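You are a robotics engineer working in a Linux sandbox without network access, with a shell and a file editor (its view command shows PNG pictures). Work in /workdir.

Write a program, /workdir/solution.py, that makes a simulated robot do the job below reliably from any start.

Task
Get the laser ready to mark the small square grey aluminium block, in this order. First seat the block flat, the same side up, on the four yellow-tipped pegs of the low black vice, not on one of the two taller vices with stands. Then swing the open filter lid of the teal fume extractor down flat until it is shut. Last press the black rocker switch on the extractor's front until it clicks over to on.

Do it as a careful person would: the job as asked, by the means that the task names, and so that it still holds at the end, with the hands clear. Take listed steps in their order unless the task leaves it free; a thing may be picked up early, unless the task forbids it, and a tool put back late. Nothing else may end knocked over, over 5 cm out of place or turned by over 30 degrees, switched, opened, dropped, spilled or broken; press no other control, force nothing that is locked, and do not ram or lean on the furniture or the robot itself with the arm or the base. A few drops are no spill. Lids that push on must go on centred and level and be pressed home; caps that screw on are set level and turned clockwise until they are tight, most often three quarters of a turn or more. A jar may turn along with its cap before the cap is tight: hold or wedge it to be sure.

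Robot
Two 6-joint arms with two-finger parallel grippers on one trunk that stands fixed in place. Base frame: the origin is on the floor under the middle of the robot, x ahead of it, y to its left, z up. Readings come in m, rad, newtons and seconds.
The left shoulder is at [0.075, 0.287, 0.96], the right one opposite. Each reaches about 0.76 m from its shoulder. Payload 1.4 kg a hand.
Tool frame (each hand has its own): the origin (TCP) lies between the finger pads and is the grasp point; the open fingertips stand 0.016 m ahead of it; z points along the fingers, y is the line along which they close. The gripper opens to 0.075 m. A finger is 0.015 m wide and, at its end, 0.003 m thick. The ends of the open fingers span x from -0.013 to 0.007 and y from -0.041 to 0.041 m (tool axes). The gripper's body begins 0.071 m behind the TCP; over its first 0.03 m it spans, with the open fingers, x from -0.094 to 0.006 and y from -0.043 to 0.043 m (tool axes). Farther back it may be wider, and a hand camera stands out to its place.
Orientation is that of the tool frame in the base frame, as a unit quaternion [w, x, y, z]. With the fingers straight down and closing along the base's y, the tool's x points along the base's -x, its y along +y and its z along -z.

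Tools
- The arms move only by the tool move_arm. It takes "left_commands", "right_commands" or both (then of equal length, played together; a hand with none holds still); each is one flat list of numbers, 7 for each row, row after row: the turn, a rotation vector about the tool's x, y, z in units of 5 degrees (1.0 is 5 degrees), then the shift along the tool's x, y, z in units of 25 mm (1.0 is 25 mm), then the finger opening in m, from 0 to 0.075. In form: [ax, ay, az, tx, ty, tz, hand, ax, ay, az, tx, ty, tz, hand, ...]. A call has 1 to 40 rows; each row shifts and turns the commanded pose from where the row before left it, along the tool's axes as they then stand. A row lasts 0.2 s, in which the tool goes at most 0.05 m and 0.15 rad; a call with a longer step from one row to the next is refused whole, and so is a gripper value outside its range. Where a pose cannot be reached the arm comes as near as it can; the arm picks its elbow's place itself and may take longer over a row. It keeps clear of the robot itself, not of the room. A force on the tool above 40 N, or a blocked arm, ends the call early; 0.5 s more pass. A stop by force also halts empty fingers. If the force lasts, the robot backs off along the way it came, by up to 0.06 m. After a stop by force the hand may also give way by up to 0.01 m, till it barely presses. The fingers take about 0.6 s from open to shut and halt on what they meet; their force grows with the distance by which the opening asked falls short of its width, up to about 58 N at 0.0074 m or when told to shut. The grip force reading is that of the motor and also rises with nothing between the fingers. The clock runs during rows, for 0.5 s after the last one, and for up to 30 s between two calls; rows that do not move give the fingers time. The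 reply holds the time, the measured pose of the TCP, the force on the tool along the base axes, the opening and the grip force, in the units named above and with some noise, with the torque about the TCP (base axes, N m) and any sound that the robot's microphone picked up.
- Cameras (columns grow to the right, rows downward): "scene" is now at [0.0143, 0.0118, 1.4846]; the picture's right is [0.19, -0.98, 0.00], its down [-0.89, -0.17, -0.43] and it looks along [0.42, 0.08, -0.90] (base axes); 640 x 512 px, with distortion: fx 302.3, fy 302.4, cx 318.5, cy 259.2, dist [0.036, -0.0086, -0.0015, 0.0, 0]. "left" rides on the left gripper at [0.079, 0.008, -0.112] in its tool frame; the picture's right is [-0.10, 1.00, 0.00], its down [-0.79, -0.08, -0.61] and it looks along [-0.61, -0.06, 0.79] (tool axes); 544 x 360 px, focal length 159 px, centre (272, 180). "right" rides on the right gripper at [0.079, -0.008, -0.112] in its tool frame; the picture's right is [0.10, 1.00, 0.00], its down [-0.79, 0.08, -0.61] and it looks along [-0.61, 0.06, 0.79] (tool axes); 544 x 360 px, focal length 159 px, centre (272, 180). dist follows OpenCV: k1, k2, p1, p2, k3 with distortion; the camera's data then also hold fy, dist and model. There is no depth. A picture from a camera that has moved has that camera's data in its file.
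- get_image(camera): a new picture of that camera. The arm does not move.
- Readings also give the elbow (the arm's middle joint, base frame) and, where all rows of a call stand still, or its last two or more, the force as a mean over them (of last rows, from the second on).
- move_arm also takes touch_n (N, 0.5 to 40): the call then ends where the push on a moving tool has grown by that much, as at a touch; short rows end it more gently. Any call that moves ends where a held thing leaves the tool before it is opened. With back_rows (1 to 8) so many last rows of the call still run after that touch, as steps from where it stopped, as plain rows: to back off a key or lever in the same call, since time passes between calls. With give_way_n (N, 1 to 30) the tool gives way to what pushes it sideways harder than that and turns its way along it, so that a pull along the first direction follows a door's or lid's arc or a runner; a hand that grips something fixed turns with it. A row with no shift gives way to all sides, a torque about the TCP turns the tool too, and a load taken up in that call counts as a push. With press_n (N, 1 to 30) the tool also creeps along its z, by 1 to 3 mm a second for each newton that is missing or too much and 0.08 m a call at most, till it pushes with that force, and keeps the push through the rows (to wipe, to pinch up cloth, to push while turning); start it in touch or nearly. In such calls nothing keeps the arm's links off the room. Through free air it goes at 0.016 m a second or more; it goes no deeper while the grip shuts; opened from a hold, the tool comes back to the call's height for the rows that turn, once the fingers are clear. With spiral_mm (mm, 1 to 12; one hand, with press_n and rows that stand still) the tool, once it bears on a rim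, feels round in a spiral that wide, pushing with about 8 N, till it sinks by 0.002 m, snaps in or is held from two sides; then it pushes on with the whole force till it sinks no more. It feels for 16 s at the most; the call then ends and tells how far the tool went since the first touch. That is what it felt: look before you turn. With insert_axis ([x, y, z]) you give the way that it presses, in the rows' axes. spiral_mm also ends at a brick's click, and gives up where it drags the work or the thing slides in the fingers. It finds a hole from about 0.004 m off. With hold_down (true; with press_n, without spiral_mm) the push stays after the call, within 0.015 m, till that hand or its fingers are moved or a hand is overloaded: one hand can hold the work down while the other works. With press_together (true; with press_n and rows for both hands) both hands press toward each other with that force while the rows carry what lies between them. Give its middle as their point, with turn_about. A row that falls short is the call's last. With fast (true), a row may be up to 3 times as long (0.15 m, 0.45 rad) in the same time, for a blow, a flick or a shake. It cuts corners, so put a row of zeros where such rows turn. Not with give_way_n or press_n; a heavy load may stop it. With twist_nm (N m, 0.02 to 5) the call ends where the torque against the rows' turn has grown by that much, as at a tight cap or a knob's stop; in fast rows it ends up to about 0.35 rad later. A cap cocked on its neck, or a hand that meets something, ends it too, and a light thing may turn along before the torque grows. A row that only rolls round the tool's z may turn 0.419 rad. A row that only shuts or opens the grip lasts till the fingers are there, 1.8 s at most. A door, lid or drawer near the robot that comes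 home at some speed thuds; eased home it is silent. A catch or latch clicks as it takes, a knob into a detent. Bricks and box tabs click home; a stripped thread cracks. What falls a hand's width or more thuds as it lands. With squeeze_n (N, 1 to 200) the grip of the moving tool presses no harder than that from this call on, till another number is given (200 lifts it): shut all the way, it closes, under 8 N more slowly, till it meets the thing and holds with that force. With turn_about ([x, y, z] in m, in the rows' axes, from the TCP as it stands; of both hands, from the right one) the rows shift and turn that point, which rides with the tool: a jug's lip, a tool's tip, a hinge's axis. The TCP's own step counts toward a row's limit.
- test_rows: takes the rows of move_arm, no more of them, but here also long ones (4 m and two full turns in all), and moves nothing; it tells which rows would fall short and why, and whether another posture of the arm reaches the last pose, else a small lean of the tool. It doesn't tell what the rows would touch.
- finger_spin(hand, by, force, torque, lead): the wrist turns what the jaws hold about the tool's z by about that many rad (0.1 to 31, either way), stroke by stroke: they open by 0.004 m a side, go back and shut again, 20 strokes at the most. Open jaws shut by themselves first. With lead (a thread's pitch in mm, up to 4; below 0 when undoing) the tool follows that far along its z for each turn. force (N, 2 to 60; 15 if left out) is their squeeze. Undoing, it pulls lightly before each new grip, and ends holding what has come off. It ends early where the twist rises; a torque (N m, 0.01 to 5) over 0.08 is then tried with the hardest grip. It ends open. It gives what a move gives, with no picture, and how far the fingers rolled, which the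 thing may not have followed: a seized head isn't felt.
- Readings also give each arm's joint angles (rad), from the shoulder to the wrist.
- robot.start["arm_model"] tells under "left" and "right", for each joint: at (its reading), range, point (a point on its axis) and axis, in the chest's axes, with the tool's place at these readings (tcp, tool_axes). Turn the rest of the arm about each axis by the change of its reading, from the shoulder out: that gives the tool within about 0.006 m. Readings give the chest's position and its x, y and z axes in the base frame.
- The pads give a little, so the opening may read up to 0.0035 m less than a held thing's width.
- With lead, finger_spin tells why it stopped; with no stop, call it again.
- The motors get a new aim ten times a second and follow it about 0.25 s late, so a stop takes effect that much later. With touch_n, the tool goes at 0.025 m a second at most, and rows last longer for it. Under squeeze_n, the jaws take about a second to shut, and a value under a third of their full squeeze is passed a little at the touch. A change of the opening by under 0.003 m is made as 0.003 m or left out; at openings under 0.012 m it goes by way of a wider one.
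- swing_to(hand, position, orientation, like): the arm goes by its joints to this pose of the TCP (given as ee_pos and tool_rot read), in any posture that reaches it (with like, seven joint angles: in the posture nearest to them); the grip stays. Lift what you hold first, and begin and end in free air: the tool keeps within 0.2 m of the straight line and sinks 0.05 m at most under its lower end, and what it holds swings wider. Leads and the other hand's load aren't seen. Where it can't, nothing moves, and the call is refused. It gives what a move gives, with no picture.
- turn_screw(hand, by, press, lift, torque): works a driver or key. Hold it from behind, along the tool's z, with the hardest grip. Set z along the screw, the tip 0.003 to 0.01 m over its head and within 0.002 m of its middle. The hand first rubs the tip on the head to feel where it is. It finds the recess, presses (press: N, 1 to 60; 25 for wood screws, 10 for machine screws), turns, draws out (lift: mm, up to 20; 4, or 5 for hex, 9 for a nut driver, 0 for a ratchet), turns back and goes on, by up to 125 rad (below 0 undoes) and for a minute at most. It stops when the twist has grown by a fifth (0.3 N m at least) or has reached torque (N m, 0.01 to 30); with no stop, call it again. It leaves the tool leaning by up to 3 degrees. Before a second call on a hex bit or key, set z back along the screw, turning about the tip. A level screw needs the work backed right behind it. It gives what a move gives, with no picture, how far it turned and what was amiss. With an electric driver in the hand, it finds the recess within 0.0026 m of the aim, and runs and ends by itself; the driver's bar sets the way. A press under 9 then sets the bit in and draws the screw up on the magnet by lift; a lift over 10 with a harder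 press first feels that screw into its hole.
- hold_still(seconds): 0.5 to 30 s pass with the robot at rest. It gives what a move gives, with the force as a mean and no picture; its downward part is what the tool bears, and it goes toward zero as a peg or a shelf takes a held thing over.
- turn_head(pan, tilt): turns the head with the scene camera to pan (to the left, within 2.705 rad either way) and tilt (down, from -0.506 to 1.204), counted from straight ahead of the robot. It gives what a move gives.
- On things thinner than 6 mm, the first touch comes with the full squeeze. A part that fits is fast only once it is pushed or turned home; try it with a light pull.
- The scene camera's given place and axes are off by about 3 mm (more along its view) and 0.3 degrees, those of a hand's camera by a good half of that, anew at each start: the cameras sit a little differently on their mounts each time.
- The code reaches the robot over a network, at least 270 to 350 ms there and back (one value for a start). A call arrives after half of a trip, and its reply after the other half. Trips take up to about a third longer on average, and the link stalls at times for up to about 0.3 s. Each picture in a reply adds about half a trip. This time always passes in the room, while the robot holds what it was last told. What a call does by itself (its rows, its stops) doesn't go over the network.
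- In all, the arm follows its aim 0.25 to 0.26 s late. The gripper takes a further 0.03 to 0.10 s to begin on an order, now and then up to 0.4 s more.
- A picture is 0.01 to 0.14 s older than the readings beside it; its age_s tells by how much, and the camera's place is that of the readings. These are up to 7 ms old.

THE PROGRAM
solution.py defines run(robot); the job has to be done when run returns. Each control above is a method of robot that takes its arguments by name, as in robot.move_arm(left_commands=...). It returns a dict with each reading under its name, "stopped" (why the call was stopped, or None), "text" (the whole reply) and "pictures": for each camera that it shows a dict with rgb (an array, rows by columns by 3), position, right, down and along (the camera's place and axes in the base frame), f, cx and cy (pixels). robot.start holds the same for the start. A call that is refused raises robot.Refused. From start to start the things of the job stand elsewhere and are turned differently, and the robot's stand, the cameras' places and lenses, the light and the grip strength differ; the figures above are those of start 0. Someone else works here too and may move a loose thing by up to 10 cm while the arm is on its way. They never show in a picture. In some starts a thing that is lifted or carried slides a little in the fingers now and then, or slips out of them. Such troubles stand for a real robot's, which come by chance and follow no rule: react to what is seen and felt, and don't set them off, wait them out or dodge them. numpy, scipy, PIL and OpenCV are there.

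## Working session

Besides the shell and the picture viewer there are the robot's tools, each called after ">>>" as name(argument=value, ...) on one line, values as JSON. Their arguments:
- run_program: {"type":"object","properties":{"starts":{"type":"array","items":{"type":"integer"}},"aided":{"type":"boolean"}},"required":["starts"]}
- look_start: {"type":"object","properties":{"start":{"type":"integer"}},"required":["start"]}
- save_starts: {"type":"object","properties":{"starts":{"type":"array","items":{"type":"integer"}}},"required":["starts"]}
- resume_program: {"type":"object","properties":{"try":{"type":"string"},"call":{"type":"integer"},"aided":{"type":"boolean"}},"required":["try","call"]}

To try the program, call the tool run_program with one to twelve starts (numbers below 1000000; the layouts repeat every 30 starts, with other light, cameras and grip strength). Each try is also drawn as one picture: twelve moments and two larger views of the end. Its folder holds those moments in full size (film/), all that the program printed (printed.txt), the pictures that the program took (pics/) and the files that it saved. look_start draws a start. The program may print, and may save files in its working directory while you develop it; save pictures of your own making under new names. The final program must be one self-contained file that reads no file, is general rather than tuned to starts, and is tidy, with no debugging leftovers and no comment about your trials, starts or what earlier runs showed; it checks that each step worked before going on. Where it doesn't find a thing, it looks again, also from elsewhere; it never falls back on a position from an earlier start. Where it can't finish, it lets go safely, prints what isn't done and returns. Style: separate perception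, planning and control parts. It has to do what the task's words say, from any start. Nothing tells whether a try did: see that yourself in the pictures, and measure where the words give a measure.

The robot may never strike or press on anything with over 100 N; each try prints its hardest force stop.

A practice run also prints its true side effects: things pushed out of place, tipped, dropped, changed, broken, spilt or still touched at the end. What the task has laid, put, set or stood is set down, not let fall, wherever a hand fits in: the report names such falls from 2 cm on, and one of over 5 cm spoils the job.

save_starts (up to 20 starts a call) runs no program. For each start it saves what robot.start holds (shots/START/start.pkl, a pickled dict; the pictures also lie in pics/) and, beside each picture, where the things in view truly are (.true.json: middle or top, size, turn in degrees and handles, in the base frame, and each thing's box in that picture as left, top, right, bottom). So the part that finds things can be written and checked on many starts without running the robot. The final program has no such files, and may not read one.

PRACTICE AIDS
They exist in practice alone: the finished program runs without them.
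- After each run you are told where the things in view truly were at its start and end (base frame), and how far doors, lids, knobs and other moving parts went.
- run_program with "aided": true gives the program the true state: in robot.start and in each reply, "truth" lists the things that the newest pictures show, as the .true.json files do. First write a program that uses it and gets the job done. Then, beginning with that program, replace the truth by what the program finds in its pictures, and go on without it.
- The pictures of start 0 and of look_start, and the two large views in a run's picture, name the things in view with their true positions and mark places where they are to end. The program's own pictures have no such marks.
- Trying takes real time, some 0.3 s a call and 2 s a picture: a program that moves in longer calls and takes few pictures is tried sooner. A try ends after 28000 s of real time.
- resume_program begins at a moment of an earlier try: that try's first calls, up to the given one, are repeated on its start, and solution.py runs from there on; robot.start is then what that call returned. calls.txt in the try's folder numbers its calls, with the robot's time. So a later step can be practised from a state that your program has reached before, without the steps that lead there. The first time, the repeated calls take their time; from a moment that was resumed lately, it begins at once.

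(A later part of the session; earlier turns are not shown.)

View /workdir/v/m0.png

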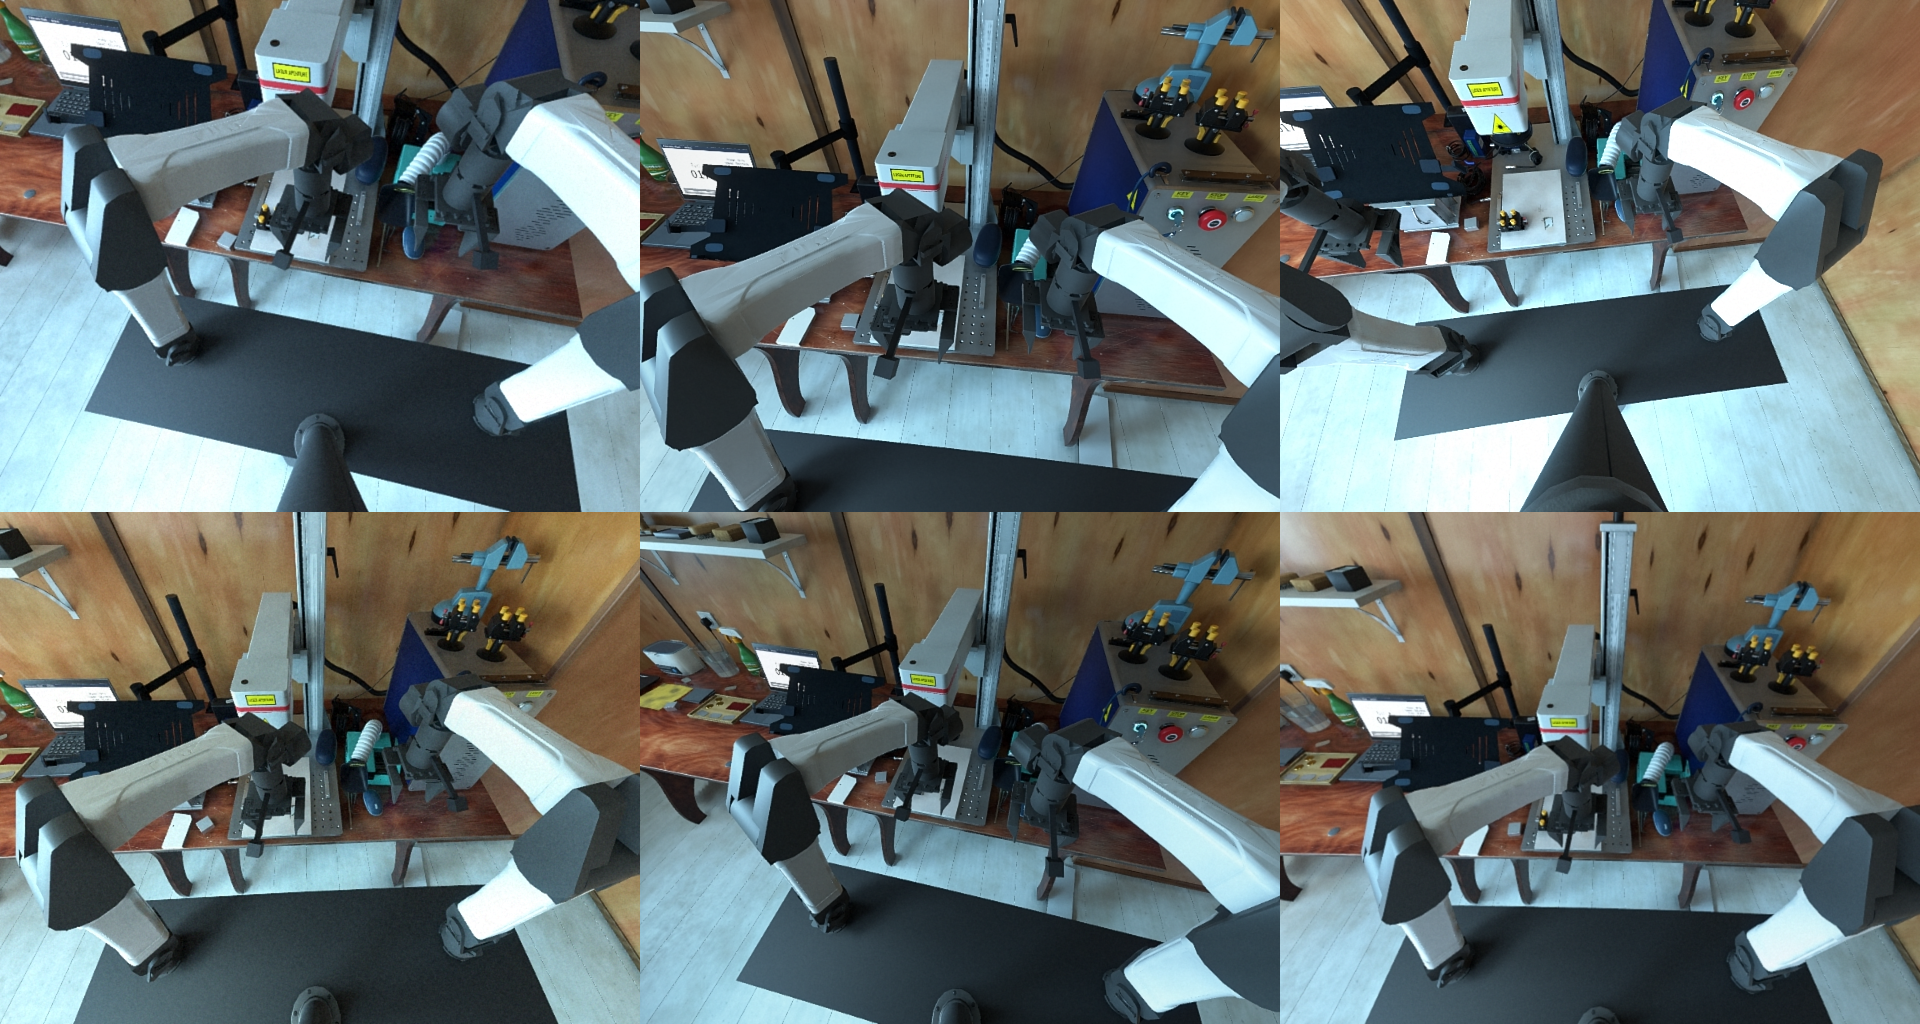

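```bash
cd /workdir; python3 -c "
import pickle,numpy as np,cv2
ims=[]
for s in [14,28,10,18,12,9]:
    st=pickle.load(open(f'shots/{s}/start.pkl','rb'))
    ims.append(st['pictures']['scene']['rgb'])
im=np.vstack([np.hstack(ims[:3]),np.hstack(ims[3:])])
cv2.imwrite(f'v/m0.png',im[:,:,::-1])
import json
seen={}
for s in range(30):
    st=pickle.load(open(f'shots/{s}/start.pkl','rb'))
    print(s,st['left_ee_pos'],st['left_tool_rot'],st['right_ee_pos'],st['right_tool_rot'],st['pictures']['scene']['f'],st['pictures']['left']['f'],st['pictures']['scene']['rgb'].shape,st['pictures']['left']['rgb'].shape)
    for c in ['scene','left','right']:
        T=json.load(open(f'shots/{s}/pics/000_{c}.true.json'))['things']
        P=[t for t in T if t['name']=='flat peg vice pegs']
        for t in T:
            if t['name'] not in seen and P and P[0]['yaw']==-90: seen[t['name']]=(s,P[0]['top'],t)
for k,v in seen.items(): print(v)
"
```

```text
0 [0.2602, 0.0786, 0.9844] [0.0, 0.001, 1.0, -0.005] [0.2985, -0.1469, 1.016] [-0.001, -0.001, 1.0, 0.004] 302.3 158.6 (512, 640, 3) (360, 544, 3)
1 [0.2572, 0.0888, 1.0135] [0.001, 0.002, 1.0, -0.006] [0.3047, -0.1326, 0.9837] [0.0, -0.002, 1.0, 0.005] 322.2 158.6 (512, 640, 3) (360, 544, 3)
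2 [0.277, 0.4411, 0.9828] [0.001, -0.002, 1.0, 0.004] [0.2913, -0.1635, 0.9832] [0.001, 0.002, 1.0, 0.004] 242.2 158.6 (512, 640, 3) (360, 544, 3)
3 [0.2645, 0.0709, 0.9836] [0.003, 0.002, 1.0, 0.0] [0.3171, -0.2337, 1.0119] [0.0, 0.001, 1.0, 0.003] 244.0 158.6 (512, 640, 3) (360, 544, 3)
4 [0.2984, 0.1479, 0.9837] [0.0, 0.001, 1.0, -0.006] [0.2553, -0.097, 1.0108] [0.002, -0.001, 1.0, 0.0] 247.3 158.6 (512, 640, 3) (360, 544, 3)
5 [0.2677, 0.0574, 0.9837] [0.004, 0.003, 1.0, 0.001] [0.318, -0.2333, 0.9834] [0.002, 0.0, 1.0, 0.004] 237.9 158.6 (512, 640, 3) (360, 544, 3)
6 [0.3121, 0.1203, 0.9855] [0.004, 0.001, 1.0, -0.008] [0.2862, -0.1694, 1.018] [-0.002, -0.001, 1.0, 0.003] 275.1 158.6 (512, 640, 3) (360, 544, 3)
7 [0.2881, 0.4147, 0.978] [-0.009, -0.001, 1.0, 0.002] [0.3181, -0.2333, 0.9834] [0.003, 0.0, 1.0, 0.004] 303.0 158.6 (512, 640, 3) (360, 544, 3)
8 [0.279, 0.4368, 0.9848] [0.007, 0.004, 1.0, 0.008] [0.3027, -0.1377, 0.9837] [-0.001, -0.001, 1.0, 0.003] 303.1 158.6 (512, 640, 3) (360, 544, 3)
9 [0.2903, 0.4224, 0.9796] [0.0, 0.0, 1.0, 0.006] [0.2919, -0.1612, 0.9834] [-0.001, 0.001, 1.0, 0.003] 275.7 158.6 (512, 640, 3) (360, 544, 3)
10 [0.2731, 0.0287, 0.9848] [0.006, -0.004, 1.0, -0.003] [0.2952, -0.2616, 0.9833] [0.001, 0.001, 1.0, 0.003] 235.4 158.6 (512, 640, 3) (360, 544, 3)
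11 [0.2649, 0.0712, 0.9838] [0.004, 0.001, 1.0, -0.001] [0.326, -0.2216, 0.9835] [0.002, 0.0, 1.0, 0.003] 277.0 158.6 (512, 640, 3) (360, 544, 3)
12 [0.2632, 0.4609, 0.9814] [-0.001, -0.001, 1.0, -0.001] [0.2929, -0.1599, 0.9835] [0.0, 0.002, 1.0, 0.004] 276.5 158.6 (512, 640, 3) (360, 544, 3)
13 [0.2658, 0.0699, 1.0173] [0.004, 0.001, 1.0, -0.002] [0.3145, -0.2376, 1.0241] [0.001, 0.0, 1.0, 0.004] 290.1 158.6 (512, 640, 3) (360, 544, 3)
14 [0.3153, 0.3477, 0.9815] [-0.006, -0.001, 1.0, 0.005] [0.2588, -0.3634, 0.9827] [0.0, -0.005, 1.0, -0.002] 239.2 158.6 (512, 640, 3) (360, 544, 3)
15 [0.2702, 0.0303, 0.9849] [-0.001, 0.002, 1.0, -0.005] [0.3261, -0.224, 0.984] [0.005, 0.001, 1.0, 0.005] 260.6 158.6 (512, 640, 3) (360, 544, 3)
16 [0.2588, 0.458, 0.9815] [-0.001, -0.002, 1.0, 0.004] [0.2997, -0.1439, 0.983] [-0.002, -0.003, 1.0, 0.002] 249.3 158.6 (512, 640, 3) (360, 544, 3)
17 [0.2527, 0.1002, 0.9837] [-0.002, 0.003, 1.0, -0.004] [0.3024, -0.1397, 0.9835] [0.001, -0.001, 1.0, 0.004] 306.1 158.6 (512, 640, 3) (360, 544, 3)
18 [0.2918, 0.4088, 0.9777] [-0.007, -0.002, 1.0, 0.0] [0.3148, -0.237, 0.9833] [0.0, 0.0, 1.0, 0.004] 283.8 158.6 (512, 640, 3) (360, 544, 3)
19 [0.2782, 0.4375, 0.9853] [0.007, 0.004, 1.0, 0.008] [0.2987, -0.1474, 0.9836] [0.001, -0.001, 1.0, 0.004] 238.9 158.6 (512, 640, 3) (360, 544, 3)
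20 [0.2652, 0.068, 0.984] [0.004, 0.002, 1.0, -0.001] [0.3045, -0.1341, 0.9838] [0.0, -0.001, 1.0, 0.003] 271.5 158.6 (512, 640, 3) (360, 544, 3)
21 [0.2604, 0.0793, 0.9838] [-0.001, 0.001, 1.0, -0.004] [0.2978, -0.1529, 0.9836] [0.005, -0.001, 1.0, -0.001] 289.3 158.6 (512, 640, 3) (360, 544, 3)
22 [0.2585, 0.4587, 0.9821] [0.0, -0.002, 1.0, 0.005] [0.3011, -0.1408, 1.0055] [-0.001, -0.002, 1.0, 0.004] 253.1 158.6 (512, 640, 3) (360, 544, 3)
23 [0.2776, 0.4413, 1.0041] [-0.001, -0.002, 1.0, 0.006] [0.3306, -0.2153, 0.9835] [0.001, 0.0, 1.0, 0.004] 283.1 158.6 (512, 640, 3) (360, 544, 3)
24 [0.2549, 0.1026, 1.016] [0.004, -0.001, 1.0, 0.002] [0.351, -0.2264, 0.9835] [-0.001, 0.0, 1.0, 0.002] 302.9 158.6 (512, 640, 3) (360, 544, 3)
25 [0.2769, 0.4414, 0.9807] [-0.001, -0.002, 1.0, 0.005] [0.2916, -0.1616, 1.0095] [0.0, 0.0, 1.0, 0.005] 243.8 158.6 (512, 640, 3) (360, 544, 3)
26 [0.2403, 0.1281, 1.0327] [-0.003, 0.0, 1.0, -0.004] [0.2982, -0.1479, 0.9836] [0.001, -0.001, 1.0, 0.004] 290.4 158.6 (512, 640, 3) (360, 544, 3)
27 [0.2567, 0.0929, 1.0246] [0.001, 0.002, 1.0, -0.001] [0.3156, -0.1058, 0.9837] [0.0, 0.0, 1.0, 0.005] 274.7 158.6 (512, 640, 3) (360, 544, 3)
28 [0.272, -0.0156, 0.9857] [0.001, 0.003, 1.0, -0.004] [0.2151, -0.2532, 0.9816] [-0.002, -0.004, 1.0, 0.002] 263.2 158.6 (512, 640, 3) (360, 544, 3)
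29 [0.2904, 0.4203, 0.9803] [0.001, -0.003, 1.0, 0.005] [0.3238, -0.2256, 1.0159] [0.002, 0.0, 1.0, 0.004] 259.7 158.6 (512, 640, 3) (360, 544, 3)
(0, [0.42, 0.224, 0.824], {'name': 'aluminium block', 'centre': [0.358, 0.334, 0.76], 'size': [0.04, 0.04, 0.02], 'yaw': 75.0, 'tilt': 0, 'foot_top_z': [0.75, 0.77], 'box': [217, 231, 237, 251]})
(0, [0.42, 0.224, 0.824], {'name': 'flat peg vice pegs', 'top': [0.42, 0.224, 0.824], 'size': [0.032, 0.032], 'yaw': -90.0})
(0, [0.42, 0.224, 0.824], {'name': 'extractor filter lid', 'centre': [0.57, -0.251, 0.854], 'handles': [[0.525, -0.24, 0.873]], 'moves': 'turns', 'axis': [1.0, -0.09, 0.0], 'pivot': [0.62, -0.252, 0.822], 'now': 80.0, 'shut_open': [0.0, 88.0]})
(0, [0.42, 0.224, 0.824], {'name': 'extractor switch', 'centre': [0.526, -0.163, 0.804], 'handles': [[0.523, -0.163, 0.804]], 'moves': 'turns', 'axis': [0.09, 1.0, 0.0], 'pivot': [0.529, -0.163, 0.805], 'now': -12.0, 'shut_open': [-12.0, 12.0]})
(0, [0.42, 0.224, 0.824], {'name': 'lens cap', 'centre': [0.472, 0.129, 1.09], 'size': [0.097, 0.097, 0.01], 'yaw': -90.0, 'tilt': 180, 'foot_top_z': [1.085, 1.095]})
(0, [0.42, 0.224, 0.824], {'name': 'flat peg vice screw', 'centre': [0.42, 0.177, 0.802], 'handles': [[0.42, 0.176, 0.802]], 'moves': 'turns', 'axis': [0.0, 1.0, 0.0], 'pivot': [0.42, 0.18, 0.802], 'now': 0.0, 'shut_open': [0.0, 360.0]})
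(0, [0.42, 0.224, 0.824], {'name': 'key strap', 'centre': [0.494, -0.297, 1.098], 'corners': [[0.527, -0.29, 1.171], [0.512, -0.276, 1.111], [0.461, -0.353, 1.087], [0.461, -0.353, 1.087]], 'top_z': 1.171})
(0, [0.42, 0.224, 0.824], {'name': 'flat peg vice jaw', 'centre': [0.42, 0.204, 0.811], 'moves': 'slides', 'axis': [0.0, -1.0, 0.0], 'now': -0.0, 'shut_open': [-0.018, 0.002]})
(0, [0.42, 0.224, 0.824], {'name': 'mouse menu button', 'centre': [0.433, -0.154, 0.775], 'handles': [[0.429, -0.154, 0.778]], 'moves': 'slides', 'axis': [0.0, 0.0, -1.0], 'now': -0.0, 'shut_open': [0.0, 0.001], 'box': [407, 238, 414, 254]})
(0, [0.42, 0.224, 0.824], {'name': 'mouse click button', 'centre': [0.436, -0.177, 0.775], 'handles': [[0.432, -0.178, 0.778]], 'moves': 'slides', 'axis': [0.0, 0.0, -1.0], 'now': -0.0, 'shut_open': [0.0, 0.001], 'box': [416, 240, 424, 255]})
(0, [0.42, 0.224, 0.824], {'name': 'flat peg vice', 'centre': [0.42, 0.222, 0.811], 'size': [0.076, 0.056, 0.054], 'yaw': -90.0, 'tilt': 0, 'foot_top_z': [0.784, 0.838], 'box': [256, 204, 272, 231]})
(0, [0.42, 0.224, 0.824], {'name': 'laser key', 'centre': [0.472, -0.35, 1.113], 'handles': [[0.466, -0.35, 1.113]], 'moves': 'turns', 'axis': [1.0, 0.0, 0.0], 'pivot': [0.492, -0.35, 1.113], 'now': -0.0, 'shut_open': [0.0, 90.0]})
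(0, [0.42, 0.224, 0.824], {'name': 'wireless mouse', 'centre': [0.453, -0.164, 0.767], 'size': [0.058, 0.099, 0.034], 'yaw': -83.0, 'tilt': 0, 'foot_top_z': [0.75, 0.784], 'box': [402, 226, 425, 259]})
(0, [0.42, 0.224, 0.824], {'name': 'wooden stick', 'centre': [0.439, -0.082, 0.753], 'size': [0.012, 0.152, 0.006], 'yaw': -90.0, 'tilt': 9, 'foot_top_z': [0.749, 0.757], 'box': [376, 223, 386, 268]})
(0, [0.42, 0.224, 0.824], {'name': 'long hex key', 'centre': [0.454, -0.097, 0.752], 'size': [0.023, 0.084, 0.005], 'yaw': -90.0, 'tilt': 0, 'foot_top_z': [0.749, 0.754], 'box': [383, 226, 391, 253]})
(0, [0.42, 0.224, 0.824], {'name': 'white backing tile', 'centre': [0.492, 0.156, 0.78], 'size': [0.211, 0.308, 0.01], 'yaw': -90.0, 'tilt': 0, 'foot_top_z': [0.775, 0.784], 'box': [250, 169, 347, 263]})
(1, [0.47, 0.224, 0.824], {'name': 'short hex key', 'centre': [0.517, -0.102, 0.752], 'size': [0.021, 0.064, 0.005], 'yaw': -90.0, 'tilt': 0, 'foot_top_z': [0.749, 0.755], 'box': [372, 306, 379, 325]})
(2, [0.47, 0.224, 0.824], {'name': 'white plastic block', 'centre': [0.431, 0.468, 0.757], 'size': [0.065, 0.116, 0.014], 'yaw': -90.0, 'tilt': 0, 'foot_top_z': [0.75, 0.764], 'box': [146, 232, 172, 265]})
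(2, [0.47, 0.224, 0.824], {'name': 'lens locker door', 'centre': [0.506, 0.517, 0.827], 'handles': [[0.478, 0.482, 0.843]], 'moves': 'turns', 'axis': [0.0, 0.0, -1.0], 'pivot': [0.504, 0.595, 0.75], 'now': 0.0, 'shut_open': [0.0, 100.0], 'box': [116, 206, 168, 230]})
(2, [0.47, 0.224, 0.824], {'name': 'tray side clamp', 'centre': [0.541, 0.309, 0.976], 'handles': [[0.531, 0.288, 0.971]], 'moves': 'slides', 'axis': [0.0, 1.0, 0.0], 'now': 0.0, 'shut_open': [0.0, 0.064], 'box': [160, 160, 189, 174]})
(2, [0.47, 0.224, 0.824], {'name': 'laptop tray', 'centre': [0.582, 0.512, 0.985], 'handles': [[0.668, 0.421, 1.073]], 'moves': 'turns', 'axis': [0.0, 1.0, 0.0], 'pivot': [0.606, 0.512, 0.973], 'now': -0.0, 'shut_open': [0.0, 40.0], 'box': [-2, 99, 187, 206]})
(3, [0.42, 0.174, 0.824], {'name': 'emergency stop', 'centre': [0.469, -0.455, 1.116], 'handles': [[0.466, -0.455, 1.116]], 'moves': 'slides', 'axis': [1.0, 0.0, 0.0], 'now': 0.0, 'shut_open': [0.0, 0.007]})
(3, [0.42, 0.174, 0.824], {'name': 'spare key', 'centre': [0.531, -0.362, 1.174], 'size': [0.048, 0.053, 0.033], 'yaw': -91.0, 'tilt': 1, 'foot_top_z': [1.157, 1.191], 'box': [456, 158, 472, 164]})
(7, [0.42, 0.174, 0.824], {'name': 'stop screw', 'centre': [0.362, -0.063, 0.779], 'size': [0.01, 0.01, 0.008], 'yaw': -90.0, 'tilt': 0, 'foot_top_z': [0.775, 0.783]})
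(9, [0.47, 0.174, 0.824], {'name': 'aluminium lens locker', 'centre': [0.573, 0.454, 0.831], 'size': [0.181, 0.155, 0.162], 'yaw': -90.0, 'tilt': 0, 'foot_top_z': [0.75, 0.912], 'box': [171, 238, 246, 276]})
(15, [0.42, 0.174, 0.824], {'name': 'extractor hose', 'centre': [0.62, -0.206, 0.902], 'handles': [[0.579, -0.184, 0.916]], 'moves': 'turns', 'axis': [0.0, 0.0, -1.0], 'pivot': [0.688, -0.241, 0.836], 'now': 0.0, 'shut_open': [-25.0, 22.0], 'box': [389, 155, 456, 238]})
```

View /workdir/v/m0.png

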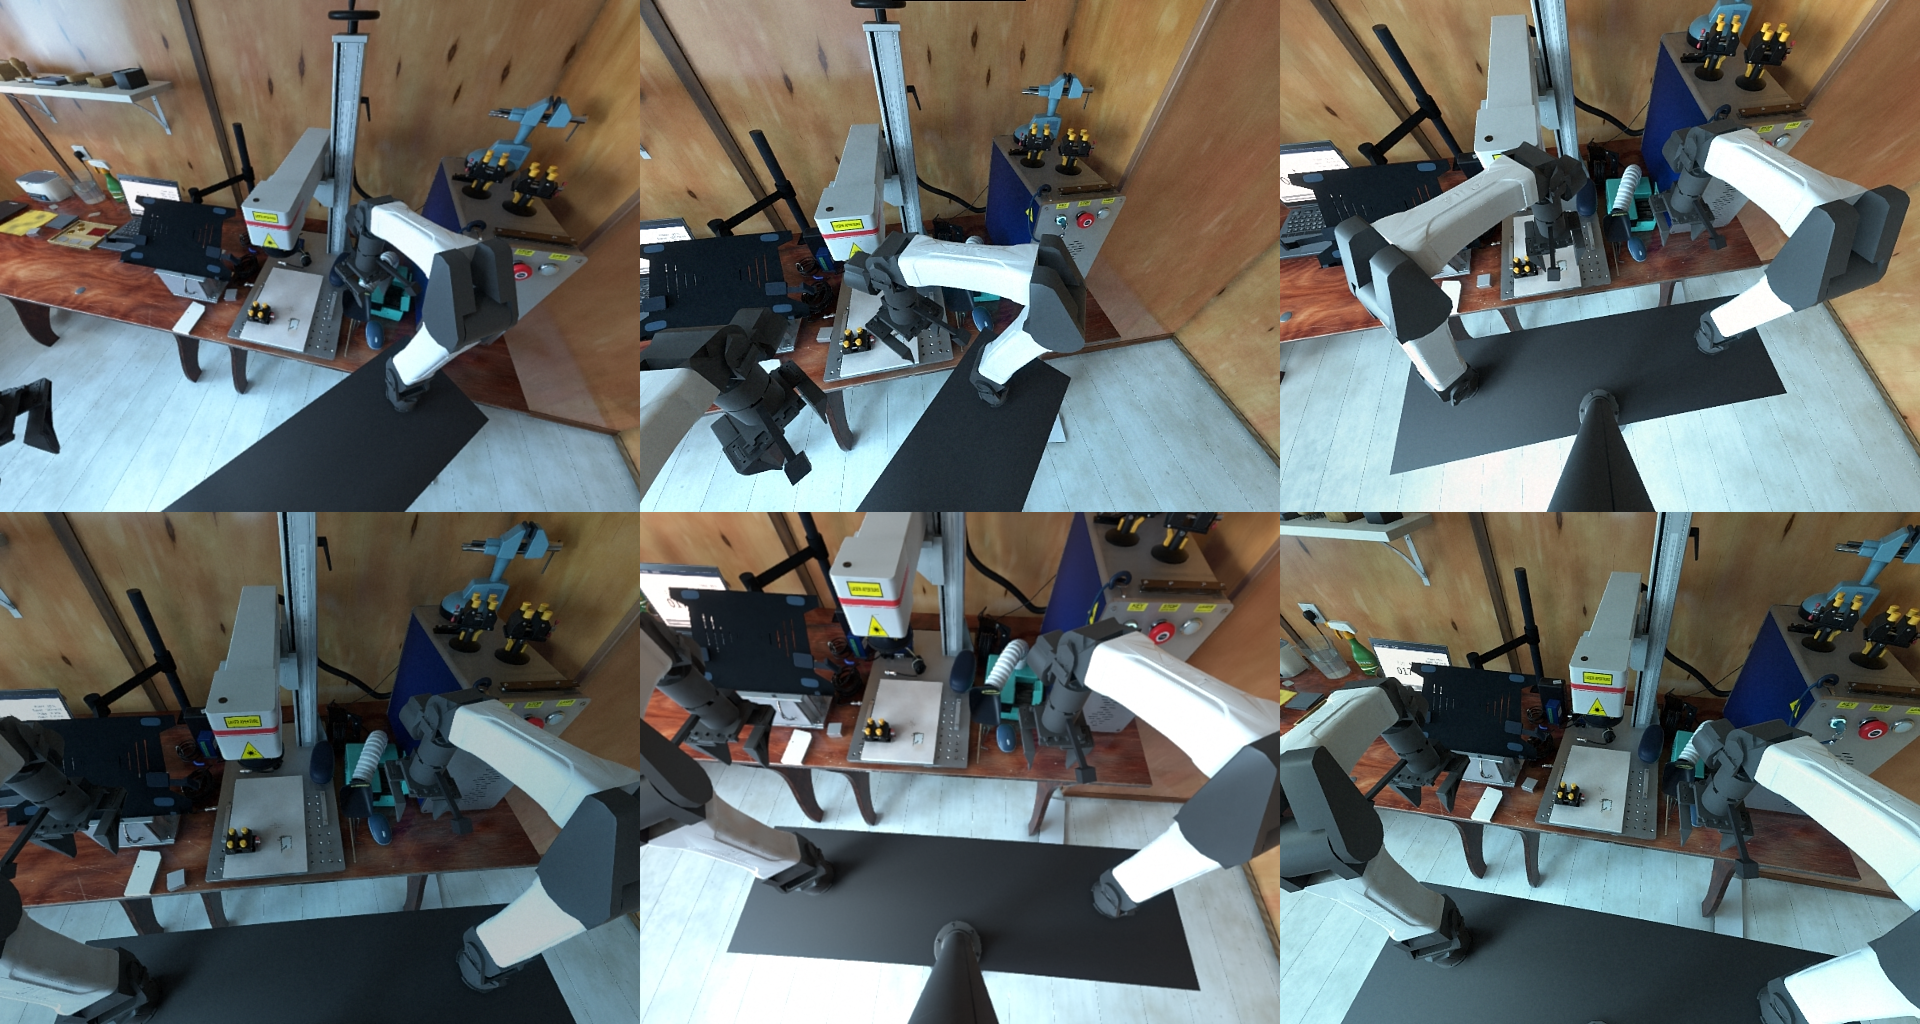

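```bash
cd /workdir; cat > devlib.py <<'E'
import numpy as np, pickle, os
from scipy.spatial.transform import Rotation as Rot
np.set_printoptions(precision=4, suppress=True, linewidth=200)
def q2R(q): return Rot.from_quat([q[1],q[2],q[3],q[0]]).as_matrix()
def R2q(R):
    q=Rot.from_matrix(R).as_quat(); return [q[3],q[0],q[1],q[2]]
def rv(v): return Rot.from_rotvec(v).as_matrix()
def Rz(d): return rv([0,0,np.radians(d)])
def Ry(d): return rv([0,np.radians(d),0])
def Rx(d): return rv([np.radians(d),0,0])
DOWN=np.diag([-1.,1,-1])
def tool(yaw,pitch=0,roll=0):
    # pitch: fingers lean forward (deg), roll about tool z
    return Rz(yaw)@Ry(-pitch)@DOWN@Rz(roll)
class Dev:
    def __init__(s,robot):
        s.r=robot; s.last=robot.start; s.log=[robot.start]; s.cmd={}; s.open={}
        for h in ('left','right'):
            s.cmd[h]=s.pose(h); s.open[h]=min(0.075,max(0,s.last[h+'_opening']))
    def pose(s,h): return np.array(s.last[h+'_ee_pos']),q2R(s.last[h+'_tool_rot'])
    def rec(s,r,tag=''):
        r['tag']=tag
        s.log.append(r)
        if 'left_ee_pos' in r: s.last=r
        return r
    def rows(s,h,p,R,op,step=0.03,astep=0.12):
        p0,R0=s.cmd[h]
        w=Rot.from_matrix(R0.T@R).as_rotvec()
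        n=int(max(1,np.ceil(np.linalg.norm(p-p0)/step),np.ceil(np.linalg.norm(w)/astep)))
        out=[]
        for i in range(n):
            Ri=R0@rv(w*i/n)
            out+=list(w/n/np.radians(5))+list(Ri.T@(p-p0)/n/0.025)+[op]
        return [float(x) for x in out]
    def go(s,h,p,R,op=None,step=0.03,astep=0.12,tag='',**kw):
        p=np.array(p,float)
        if op is not None: s.open[h]=op
        rows=s.rows(h,p,R,s.open[h],step,astep)
        r=s.rec(s.r.move_arm(**{h+'_commands':rows},**kw),tag)
        s.cmd[h]=(p,R)
        pm,Rm=s.pose(h)
        print(len(s.log)-1,tag,h,'cmd',p,'err',(pm-p)*1000,'rot',np.degrees(Rot.from_matrix(Rm@R.T).as_rotvec()).round(1),'F',r[h+'_ft_force'],'op',r[h+'_opening'],'q',r[h+'_joint angles'],r['stopped'],list(r['pictures']))
        if r['stopped']: s.cmd[h]=s.pose(h)
        return r
    def img(s,c,tag=''): return s.rec(s.r.get_image(camera=c),tag)
    def head(s,pan,tilt): return s.rec(s.r.turn_head(pan=pan,tilt=tilt),'head')
    def save(s): pickle.dump(s.log,open('log.pkl','wb'))
E
cat > solution.py <<'E'
import sys; sys.path.insert(0,'/workdir')
from devlib import *
def run(robot):
    d=Dev(robot)
    print(os.getcwd(), dir(robot))
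    try:
        r=d.go('right',[0.25,-0.45,1.0],tool(0)); print(r['text'])
        r=d.go('left',[0.25,0.45,1.0],tool(0))
        r=d.head(0.0,0.95); print(r['text'], list(r['pictures']))
        r=d.img('scene'); print(r['text'], r.keys())
        d.go('left',[0.33,0.25,0.95],tool(0,20))
        d.go('left',[0.38,0.224,0.90],tool(0,20))
        d.go('left',[0.42,0.224,0.87],tool(0,0))
        d.go('left',[0.43,0.224,0.865],tool(0,30))
        d.go('left',[0.43,0.224,0.865],tool(0,50))
        d.go('left',[0.25,0.40,1.0],tool(0))
        d.go('right',[0.30,-0.2,0.98],tool(0,20))
        d.go('right',[0.42,-0.19,0.92],tool(0,30))
        d.go('right',[0.47,-0.19,0.88],tool(0,45))
        d.go('right',[0.49,-0.19,0.86],tool(0,60))
    finally: d.save()
E
```

```text
(no output)
```

>>> run_program(starts=[0], aided=true)

```text
start 0: the program ran to its end; ended at 27 s after 14 calls; force stops 0; side effects: none; picture: runs/004_start0/film.png
truly, at the start (base frame, m): aluminium block middle [0.358, 0.334, 0.76], turned 75.0 degrees; flat peg vice pegs top [0.42, 0.224, 0.824], turned -90.0 degrees; extractor filter lid middle [0.57, -0.251, 0.854], turned to 80.0 degrees (shut 0.0, open 88.0); extractor switch middle [0.526, -0.163, 0.804], turned to -12.0 degrees (shut -12.0, open 12.0); lens cap middle [0.472, 0.129, 1.09], turned -90.0 degrees; flat peg vice screw middle [0.42, 0.177, 0.802], turned to 0.0 degrees (shut 0.0, open 360.0); key strap middle [0.494, -0.297, 1.098]; flat peg vice jaw middle [0.42, 0.204, 0.811], slid to -0.0 (shut -0.018, open 0.002); mouse menu button middle [0.433, -0.154, 0.775], slid to -0.0 (shut 0.0, open 0.001); mouse click button middle [0.436, -0.177, 0.775], slid to -0.0 (shut 0.0, open 0.001); flat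 peg vice middle [0.42, 0.222, 0.811], turned -90.0 degrees; laser key middle [0.472, -0.35, 1.113], turned to -0.0 degrees (shut 0.0, open 90.0); wireless mouse middle [0.453, -0.164, 0.767], turned -83.0 degrees; wooden stick middle [0.439, -0.082, 0.753], turned -90.0 degrees; long hex key middle [0.454, -0.097, 0.752], turned -90.0 degrees; white backing tile middle [0.492, 0.156, 0.78], turned -90.0 degrees
truly, at the end (base frame, m): aluminium block middle [0.358, 0.334, 0.76], turned 75.0 degrees; flat peg vice pegs top [0.42, 0.224, 0.824], turned -90.0 degrees; extractor filter lid middle [0.57, -0.251, 0.854], turned to 80.0 degrees (shut 0.0, open 88.0); extractor switch middle [0.526, -0.163, 0.804], turned to -12.0 degrees (shut -12.0, open 12.0); mouse click button middle [0.436, -0.177, 0.775], slid to -0.0 (shut 0.0, open 0.001); wireless mouse middle [0.453, -0.164, 0.767], turned -83.0 degrees; mouse menu button middle [0.433, -0.154, 0.775], slid to -0.0 (shut 0.0, open 0.001); mouse wheel middle [0.429, -0.167, 0.772], turned to -0.0 degrees (shut 0.0, open 360.0); grey used filter middle [0.583, -0.212, 0.791], turned -95.0 degrees; short hex key middle [0.467, -0.102, 0.752], turned -90.0 degrees; extractor hose middle [0.62, -0.156, 0.902], turned to 0.0 degrees (shut -25.0, open 22.0); long hex key middle [0.454, -0.097, 0.752], turned -90.0 degrees; wooden stick middle [0.439, -0.082, 0.753], turned -90.0 degrees; fume extractor middle [0.626, -0.172, 0.792], turned -95.0 degrees; tray side clamp middle [0.491, 0.309, 0.976], slid to 0.0 (shut 0.0, open 0.064); glasses case lid middle [0.677, -0.016, 0.821], turned to -0.0 degrees (shut 0.0, open 95.0)
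truly, parts that move: extractor filter lid turns from 0 (shut) to 88 (open) degrees: 80 at the start, 80 to 80 on the way, 80 at the end; extractor switch turns from -12 (shut) to 12 (open) degrees: -12 at the start, -12 to -12 on the way, -12 at the end; flat peg vice screw turns from 0 (shut) to 360 (open) degrees: 0 at the start, 0 to 0 on the way, 0 at the end; flat peg vice jaw slides from -18 (shut) to 2 (open) mm: -0 at the start, -0 to -0 on the way, -0 at the end; mouse menu button slides from 0 (shut) to 1 (open) mm: -0 at the start, -0 to -0 on the way, -0 at the end; mouse click button slides from 0 (shut) to 1 (open) mm: -0 at the start, -0 to -0 on the way, -0 at the end; laser key turns from 0 (shut) to 90 (open) degrees: -0 at the start, -0 to -0 on the way, -0 at the end; emergency stop slides from 0 (shut) to 7 (open) mm: 0 at the start, 0 to 0 on the way, 0 at the end
os: [0.2496, 0.4503, 1.0019]
left_tool_rot: [0.0, 0.0, 1.0, 0.005]
left_ft_force: [-2.6, -1.7, -1.4]
left_torque: [0.09, 0.01, 0.01]
left_opening: 0.0749
left_finger_force: 0.2
left_joint angles: [-0.567, 0.019, 0.0, 1.719, 1.398, 1.58, -0.567]
left_elbow: [0.081, 0.3128, 1.2239]
right_ee_pos: [0.2478, -0.4487, 0.9988]
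right_tool_rot: [-0.004, 0.002, 1.0, 0.0]
right_ft_force: [-1.5, 2.0, -0.5]
right_torque: [-0.03, 0.09, 0.0]
right_opening: 0.0749
right_finger_force: 0.0
right_joint angles: [-0.567, 0.021, 0.0, 1.731, 1.396, 1.576, -0.564]
right_elbow: [0.0819, -0.314, 1.2239]
chest position: [-0.0002, -0.0002, 0.9599]
chest axes: [[1.0, 0.0, 0.0], [0.0, 1.0, 0.0], [0.0, 0.0, 1.0]]
head pan, tilt: [0.0, 0.948] []
taken dict_keys(['stopped', 'text', 'taken', 'truth', 'pictures', 'tag'])
5  left cmd [0.33 0.25 0.95] err [0.2 0.5 2.9] rot [-0.2 -0.4 -0. ] F [1.9, 0.3, 2.6] op 0.0749 q [0.188, -0.143, 0.0, 2.065, 0.871, 1.632, 0.178] None []
6  left cmd [0.38  0.224 0.9  ] err [-2.8  0.3 -0.3] rot [-0.1  0.3 -0.1] F [-3.5, 1.6, 0.1] op 0.0749 q [0.244, 0.11, 0.0, 2.03, 0.667, 1.649, 0.227] None []
7  left cmd [0.42  0.224 0.87 ] err [-34.3  -0.7  25.7] rot [ -0.2 -17.2   0.1] F [2.6, -0.1, 0.3] op 0.0749 q [0.234, 0.178, 0.0, 1.962, 0.705, 1.635, 0.225] stopped in row 2 (left hand): the arm was blocked; the commanded pose is now the measured one []
8  left cmd [0.43  0.224 0.865] err [-0.1 -2.2  3.1] rot [-0.4 -0.5  0. ] F [-2.9, 0.5, 2.7] op 0.0749 q [0.234, 0.206, 0.0, 2.103, 0.311, 1.684, 0.206] None []
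9  left cmd [0.43  0.224 0.865] err [-1.6  0.4 -2.9] rot [-0.4  0.7 -0. ] F [3.6, -1.7, -1.1] op 0.0749 q [0.269, 0.075, 0.0, 2.477, -0.253, 1.768, 0.182] None []
10  left cmd [0.25 0.4  1.  ] err [-1.3 -0.2 -0.1] rot [-0.2 -0.5 -0.2] F [-4.8, -2.4, -3.8] op 0.0749 q [-0.408, -0.075, 0.0, 1.819, 1.393, 1.566, -0.414] None []
11  right cmd [ 0.3  -0.2   0.98] err [-4.3 -1.  -1. ] rot [0.2 0.8 0.4] F [-1.9, -1.4, -1.2] op 0.0749 q [0.415, -0.195, 0.0, 1.998, 1.028, 1.7, 0.389] None []
12  right cmd [ 0.42 -0.19  0.92] err [-5.2  1.5 -2.7] rot [ 0.4  0.8 -0.2] F [-5.4, -1.0, -1.0] op 0.0749 q [0.34, 0.133, 0.0, 1.97, 0.553, 1.73, 0.305] None []
13  right cmd [ 0.47 -0.19  0.88] err [-1.6  4.   1.5] rot [ 0.5  0.1 -0. ] F [1.3, 0.8, 3.6] op 0.0749 q [0.337, 0.216, 0.0, 2.152, 0.016, 1.799, 0.25] None []
14  right cmd [ 0.49 -0.19  0.86] err [0.3 1.  1.1] rot [ 0.7  0.1 -0.1] F [1.1, -0.6, 3.9] op 0.0749 q [0.342, 0.304, 0.0, 2.363, -0.546, 1.861, 0.188] None []
```

```bash
cd /workdir; ls -R runs/004_start0 | head -60; head -50 runs/004_start0/printed.txt; cat runs/004_start0/calls.txt | cut -c1-300
```

```text
runs/004_start0:
calls.txt
film
film.png
log.pkl
pics
printed.txt
solution.py

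runs/004_start0/film:
00_0s.png
01_6s.png
02_6s.png
03_8s.png
04_8s.png
05_14s.png
06_14s.png
07_20s.png
08_20s.png
09_26s.png
10_26s.png
11_27s.png

runs/004_start0/pics:
000_left.json
000_left.png
000_right.json
000_right.png
000_scene.json
000_scene.png
005_scene.json
005_scene.png
/workdir/runs/004_start0 ['Refused', '__class__', '__delattr__', '__dict__', '__dir__', '__doc__', '__eq__', '__firstlineno__', '__format__', '__ge__', '__getattr__', '__getattribute__', '__getstate__', '__gt__', '__hash__', '__init__', '__init_subclass__', '__le__', '__lt__', '__module__', '__ne__', '__new__', '__reduce__', '__reduce_ex__', '__repr__', '__setattr__', '__sizeof__', '__static_attributes__', '__str__', '__subclasshook__', '__weakref__', '_answer', '_n', 'start']
1  right cmd [ 0.25 -0.45  1.  ] err [-2.6  1.1 -1.3] rot [-0.1  0.6 -0.2] F [-1.0, 1.1, 0.0] op 0.0749 q [-0.567, 0.021, 0.0, 1.733, 1.396, 1.578, -0.565] None []
time_s: 3.0
left_ee_pos: [0.2602, 0.0786, 0.9844]
left_tool_rot: [0.0, 0.001, 1.0, -0.005]
left_ft_force: [-0.4, -0.2, -0.3]
left_torque: [0.02, 0.01, 0.04]
left_opening: 0.0749
left_finger_force: 0.2
left_joint angles: [0.731, 0.215, 0.0, 1.571, 1.349, 1.562, 0.73]
left_elbow: [0.1171, 0.249, 1.218]
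right_ee_pos: [0.2474, -0.4489, 0.9987]
right_tool_rot: [-0.005, 0.002, 1.0, -0.001]
right_ft_force: [-1.0, 1.1, 0.0]
right_torque: [-0.04, 0.08, -0.06]
right_opening: 0.0749
right_finger_force: 0.1
right_joint angles: [-0.567, 0.021, 0.0, 1.733, 1.396, 1.578, -0.565]
right_elbow: [0.0808, -0.314, 1.2241]
right joints allow a turn about the tool's z of: [2.793, -1.396]
chest position: [-0.0002, -0.0002, 0.9599]
chest axes: [[1.0, 0.0, 0.0], [0.0, 1.0, 0.0], [0.0, 0.0, 1.0]]
head pan, tilt: [0.194, 1.124]
2  left cmd [0.25 0.45 1.  ] err [-0.8 -0.2  1.5] rot [ 0.5  0.1 -0.1] F [-4.0, -2.2, -3.9] op 0.0749 q [-0.565, 0.017, 0.0, 1.723, 1.396, 1.58, -0.567] None []
time_s: 8.0
left_ee_pos: [0.2496, 0.4503, 1.0019]
left_tool_rot: [0.0, 0.0, 1.0, 0.005]
left_ft_force: [-2.6, -1.7, -1.4]
left_torque: [0.09, 0.01, 0.01]
left_opening: 0.0749
left_finger_force: 0.2
left_joint angles: [-0.567, 0.019, 0.0, 1.719, 1.398, 1.58, -0.567]
left_elbow: [0.081, 0.3128, 1.2239]
right_ee_pos: [0.2478, -0.4487, 0.9988]
right_tool_rot: [-0.004, 0.002, 1.0, 0.0]
right_ft_force: [-1.5, 2.0, -0.5]
right_torque: [-0.03, 0.09, 0.0]
right_opening: 0.0749
right_finger_force: 0.0
right_joint angles: [-0.567, 0.021, 0.0, 1.731, 1.396, 1.576, -0.564]
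right_elbow: [0.0819, -0.314, 1.2239]
chest position: [-0.0002, -0.0002, 0.9599]
chest axes: [[1.0, 0.0, 0.0], [0.0, 1.0, 0.0], [0.0, 0.0, 1.0]]
head pan, tilt: [0.0, 0.948] []
taken dict_keys(['stopped', 'text', 'taken', 'truth', 'pictures', 'tag'])
5  left cmd [0.33 0.25 0.95] err [0.2 0.5 2.9] rot [-0.2 -0.4 -0. ] F [1.9, 0.3, 2.6] op 0.0749 q [0.188, -0.143, 0.0, 2.065, 0.871, 1.632, 0.178] None []
6  left cmd [0.38  0.224 0.9  ] err [-2.8  0.3 -0.3] rot [-0.1  0.3 -0.1] F [-3.5, 1.6, 0.1] op 0.0749 q [0.244, 0.11, 0.0, 2.03, 0.667, 1.649, 0.227] None []
7  left cmd [0.42  0.224 0.87 ] err [-34.3  -0.7  25.7] rot [ -0.2 -17.2   0.1] F [2.6, -0.1, 0.3] op 0.0749 q [0.234, 0.178, 0.0, 1.962, 0.705, 1.635, 0.225] stopped in row 2 (left hand): the arm was blocked; the commanded pose is now the measured one []
8  left cmd [0.43  0.224 0.865] err [-0.1 -2.2  3.1] rot [-0.4 -0.5  0. ] F [-2.9, 0.5, 2.7] op 0.0749 q [0.234, 0.206, 0.0, 2.103, 0.311, 1.684, 0.206] None []
9  left cmd [0.43  0.224 0.865] err [-1.6  0.4 -2.9] rot [-0.4  0.7 -0. ] F [3.6, -1.7, -1.1] op 0.0749 q [0.269, 0.075, 0.0, 2.477, -0.253, 1.768, 0.182] None []
1 3.0 s move_arm
2 6.5 s move_arm
3 8.0 s turn_head
4 8.4 s get_image
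5 11.0 s move_arm
6 12.6 s move_arm
7 13.9 s move_arm
8 15.2 s move_arm
9 16.7 s move_arm
10 19.6 s move_arm
11 22.4 s move_arm
12 24.2 s move_arm
13 25.8 s move_arm
14 27.3 s move_arm
```

View /workdir/runs/004_start0/film.png

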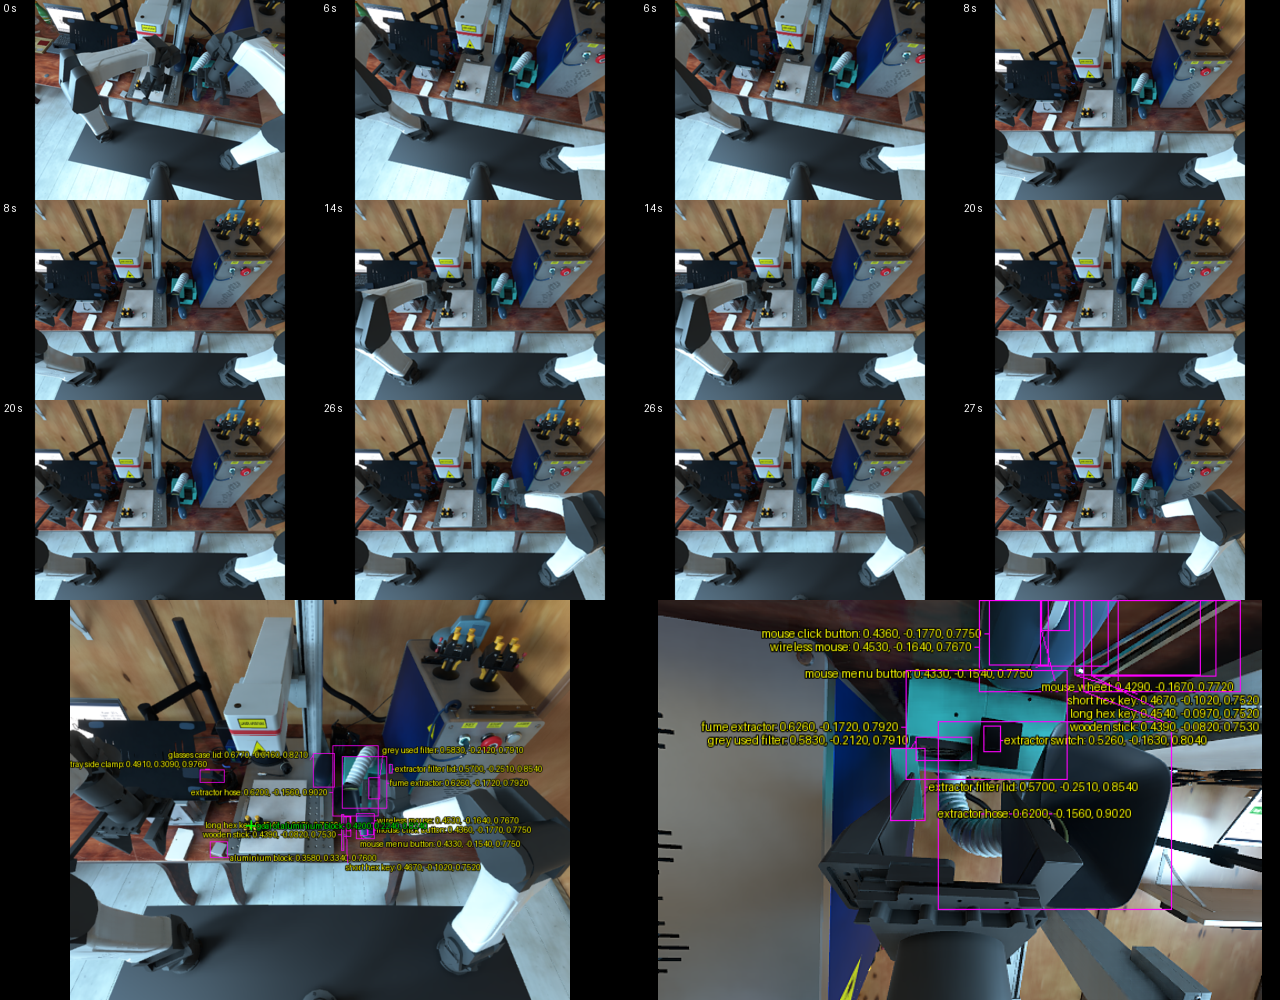

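```bash
cd /workdir; cat > solution.py <<'E'
import sys; sys.path.insert(0,'/workdir')
from devlib import *
def run(robot):
    d=Dev(robot)
    def L(p,R,op=None): d.go('left',p,R,op); d.img('left')
    def Rr(p,R,op=None): d.go('right',p,R,op); d.img('right')
    try:
        r=d.go('right',[0.22,-0.40,1.0],tool(0))
        r=d.go('left',[0.22,0.40,1.0],tool(0))
        r=d.head(0.0,0.95); d.img('scene')
        L([0.33,0.30,0.90],tool(0,20))
        L([0.36,0.33,0.83],tool(0,20))
        L([0.38,0.224,0.88],tool(0,30))
        L([0.42,0.224,0.865],tool(0,30))
        L([0.45,0.224,0.865],tool(0,30))
        d.img('scene')
        L([0.45,0.224,0.865],tool(0,55))
        L([0.44,0.19,0.865],tool(-35,50))
        d.img('scene')
        L([0.44,0.26,0.865],tool(35,50))
        d.go('left',[0.22,0.40,1.0],tool(0))
        Rr([0.35,-0.2,0.95],tool(0,30))
        Rr([0.45,-0.19,0.92],tool(0,45))
        Rr([0.50,-0.20,0.92],tool(0,45))
        Rr([0.50,-0.20,0.92],tool(0,45),0.0)
        d.img('scene')
        Rr([0.50,-0.20,0.92],tool(0,60,80),0.075)
        d.img('scene')
        Rr([0.49,-0.17,0.85],tool(0,70,80))
        d.img('scene')
        Rr([0.49,-0.17,0.85],tool(0,70,0))
    finally: d.save()
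E
cat > show.py <<'E'
import sys,glob,cv2,numpy as np
# show.py run idx... [-s scale] [-c x0,y0,x1,y1] [-n cols] [-g gamma]
a=sys.argv[1:]; opt={'-s':'1','-c':None,'-n':'3','-g':'1','-o':'v/m.png','-r':'1'}
for k in list(opt):
    if k in a: i=a.index(k); opt[k]=a[i+1]; del a[i:i+2]
run=glob.glob(f'runs/{a[0]}*')[0]
fs=[]
for i in a[1:]:
    fs+=sorted(glob.glob(f'{run}/pics/{int(i):03d}_*.png' if i.isdigit() else f'{run}/pics/*{i}.png'))
ims=[]
for f in fs:
    im=cv2.imread(f)
    if opt['-c']: x0,y0,x1,y1=map(int,opt['-c'].split(',')); im=im[y0:y1,x0:x1]
    if 'scene' not in f and opt['-r']=='1': im=im[::-1,::-1]
    s=float(opt['-s']); im=cv2.resize(im,None,fx=s,fy=s,interpolation=cv2.INTER_CUBIC if s>=1 else cv2.INTER_AREA)
    im=(255*(im/255.)**float(opt['-g'])).astype(np.uint8)
    cv2.putText(im,f.split('/')[-1],(4,14),0,0.5,(0,255,255),1); ims.append(im)
H=max(i.shape[0] for i in ims);W=max(i.shape[1] for i in ims);n=min(int(opt['-n']),len(ims))
out=np.zeros((H*((len(ims)+n-1)//n),W*n,3),np.uint8)
for k,i in enumerate(ims): out[k//n*H:k//n*H+i.shape[0],k%n*W:k%n*W+i.shape[1]]=i
cv2.imwrite(opt['-o'],out); print(out.shape)
E
```

```text
(no output)
```

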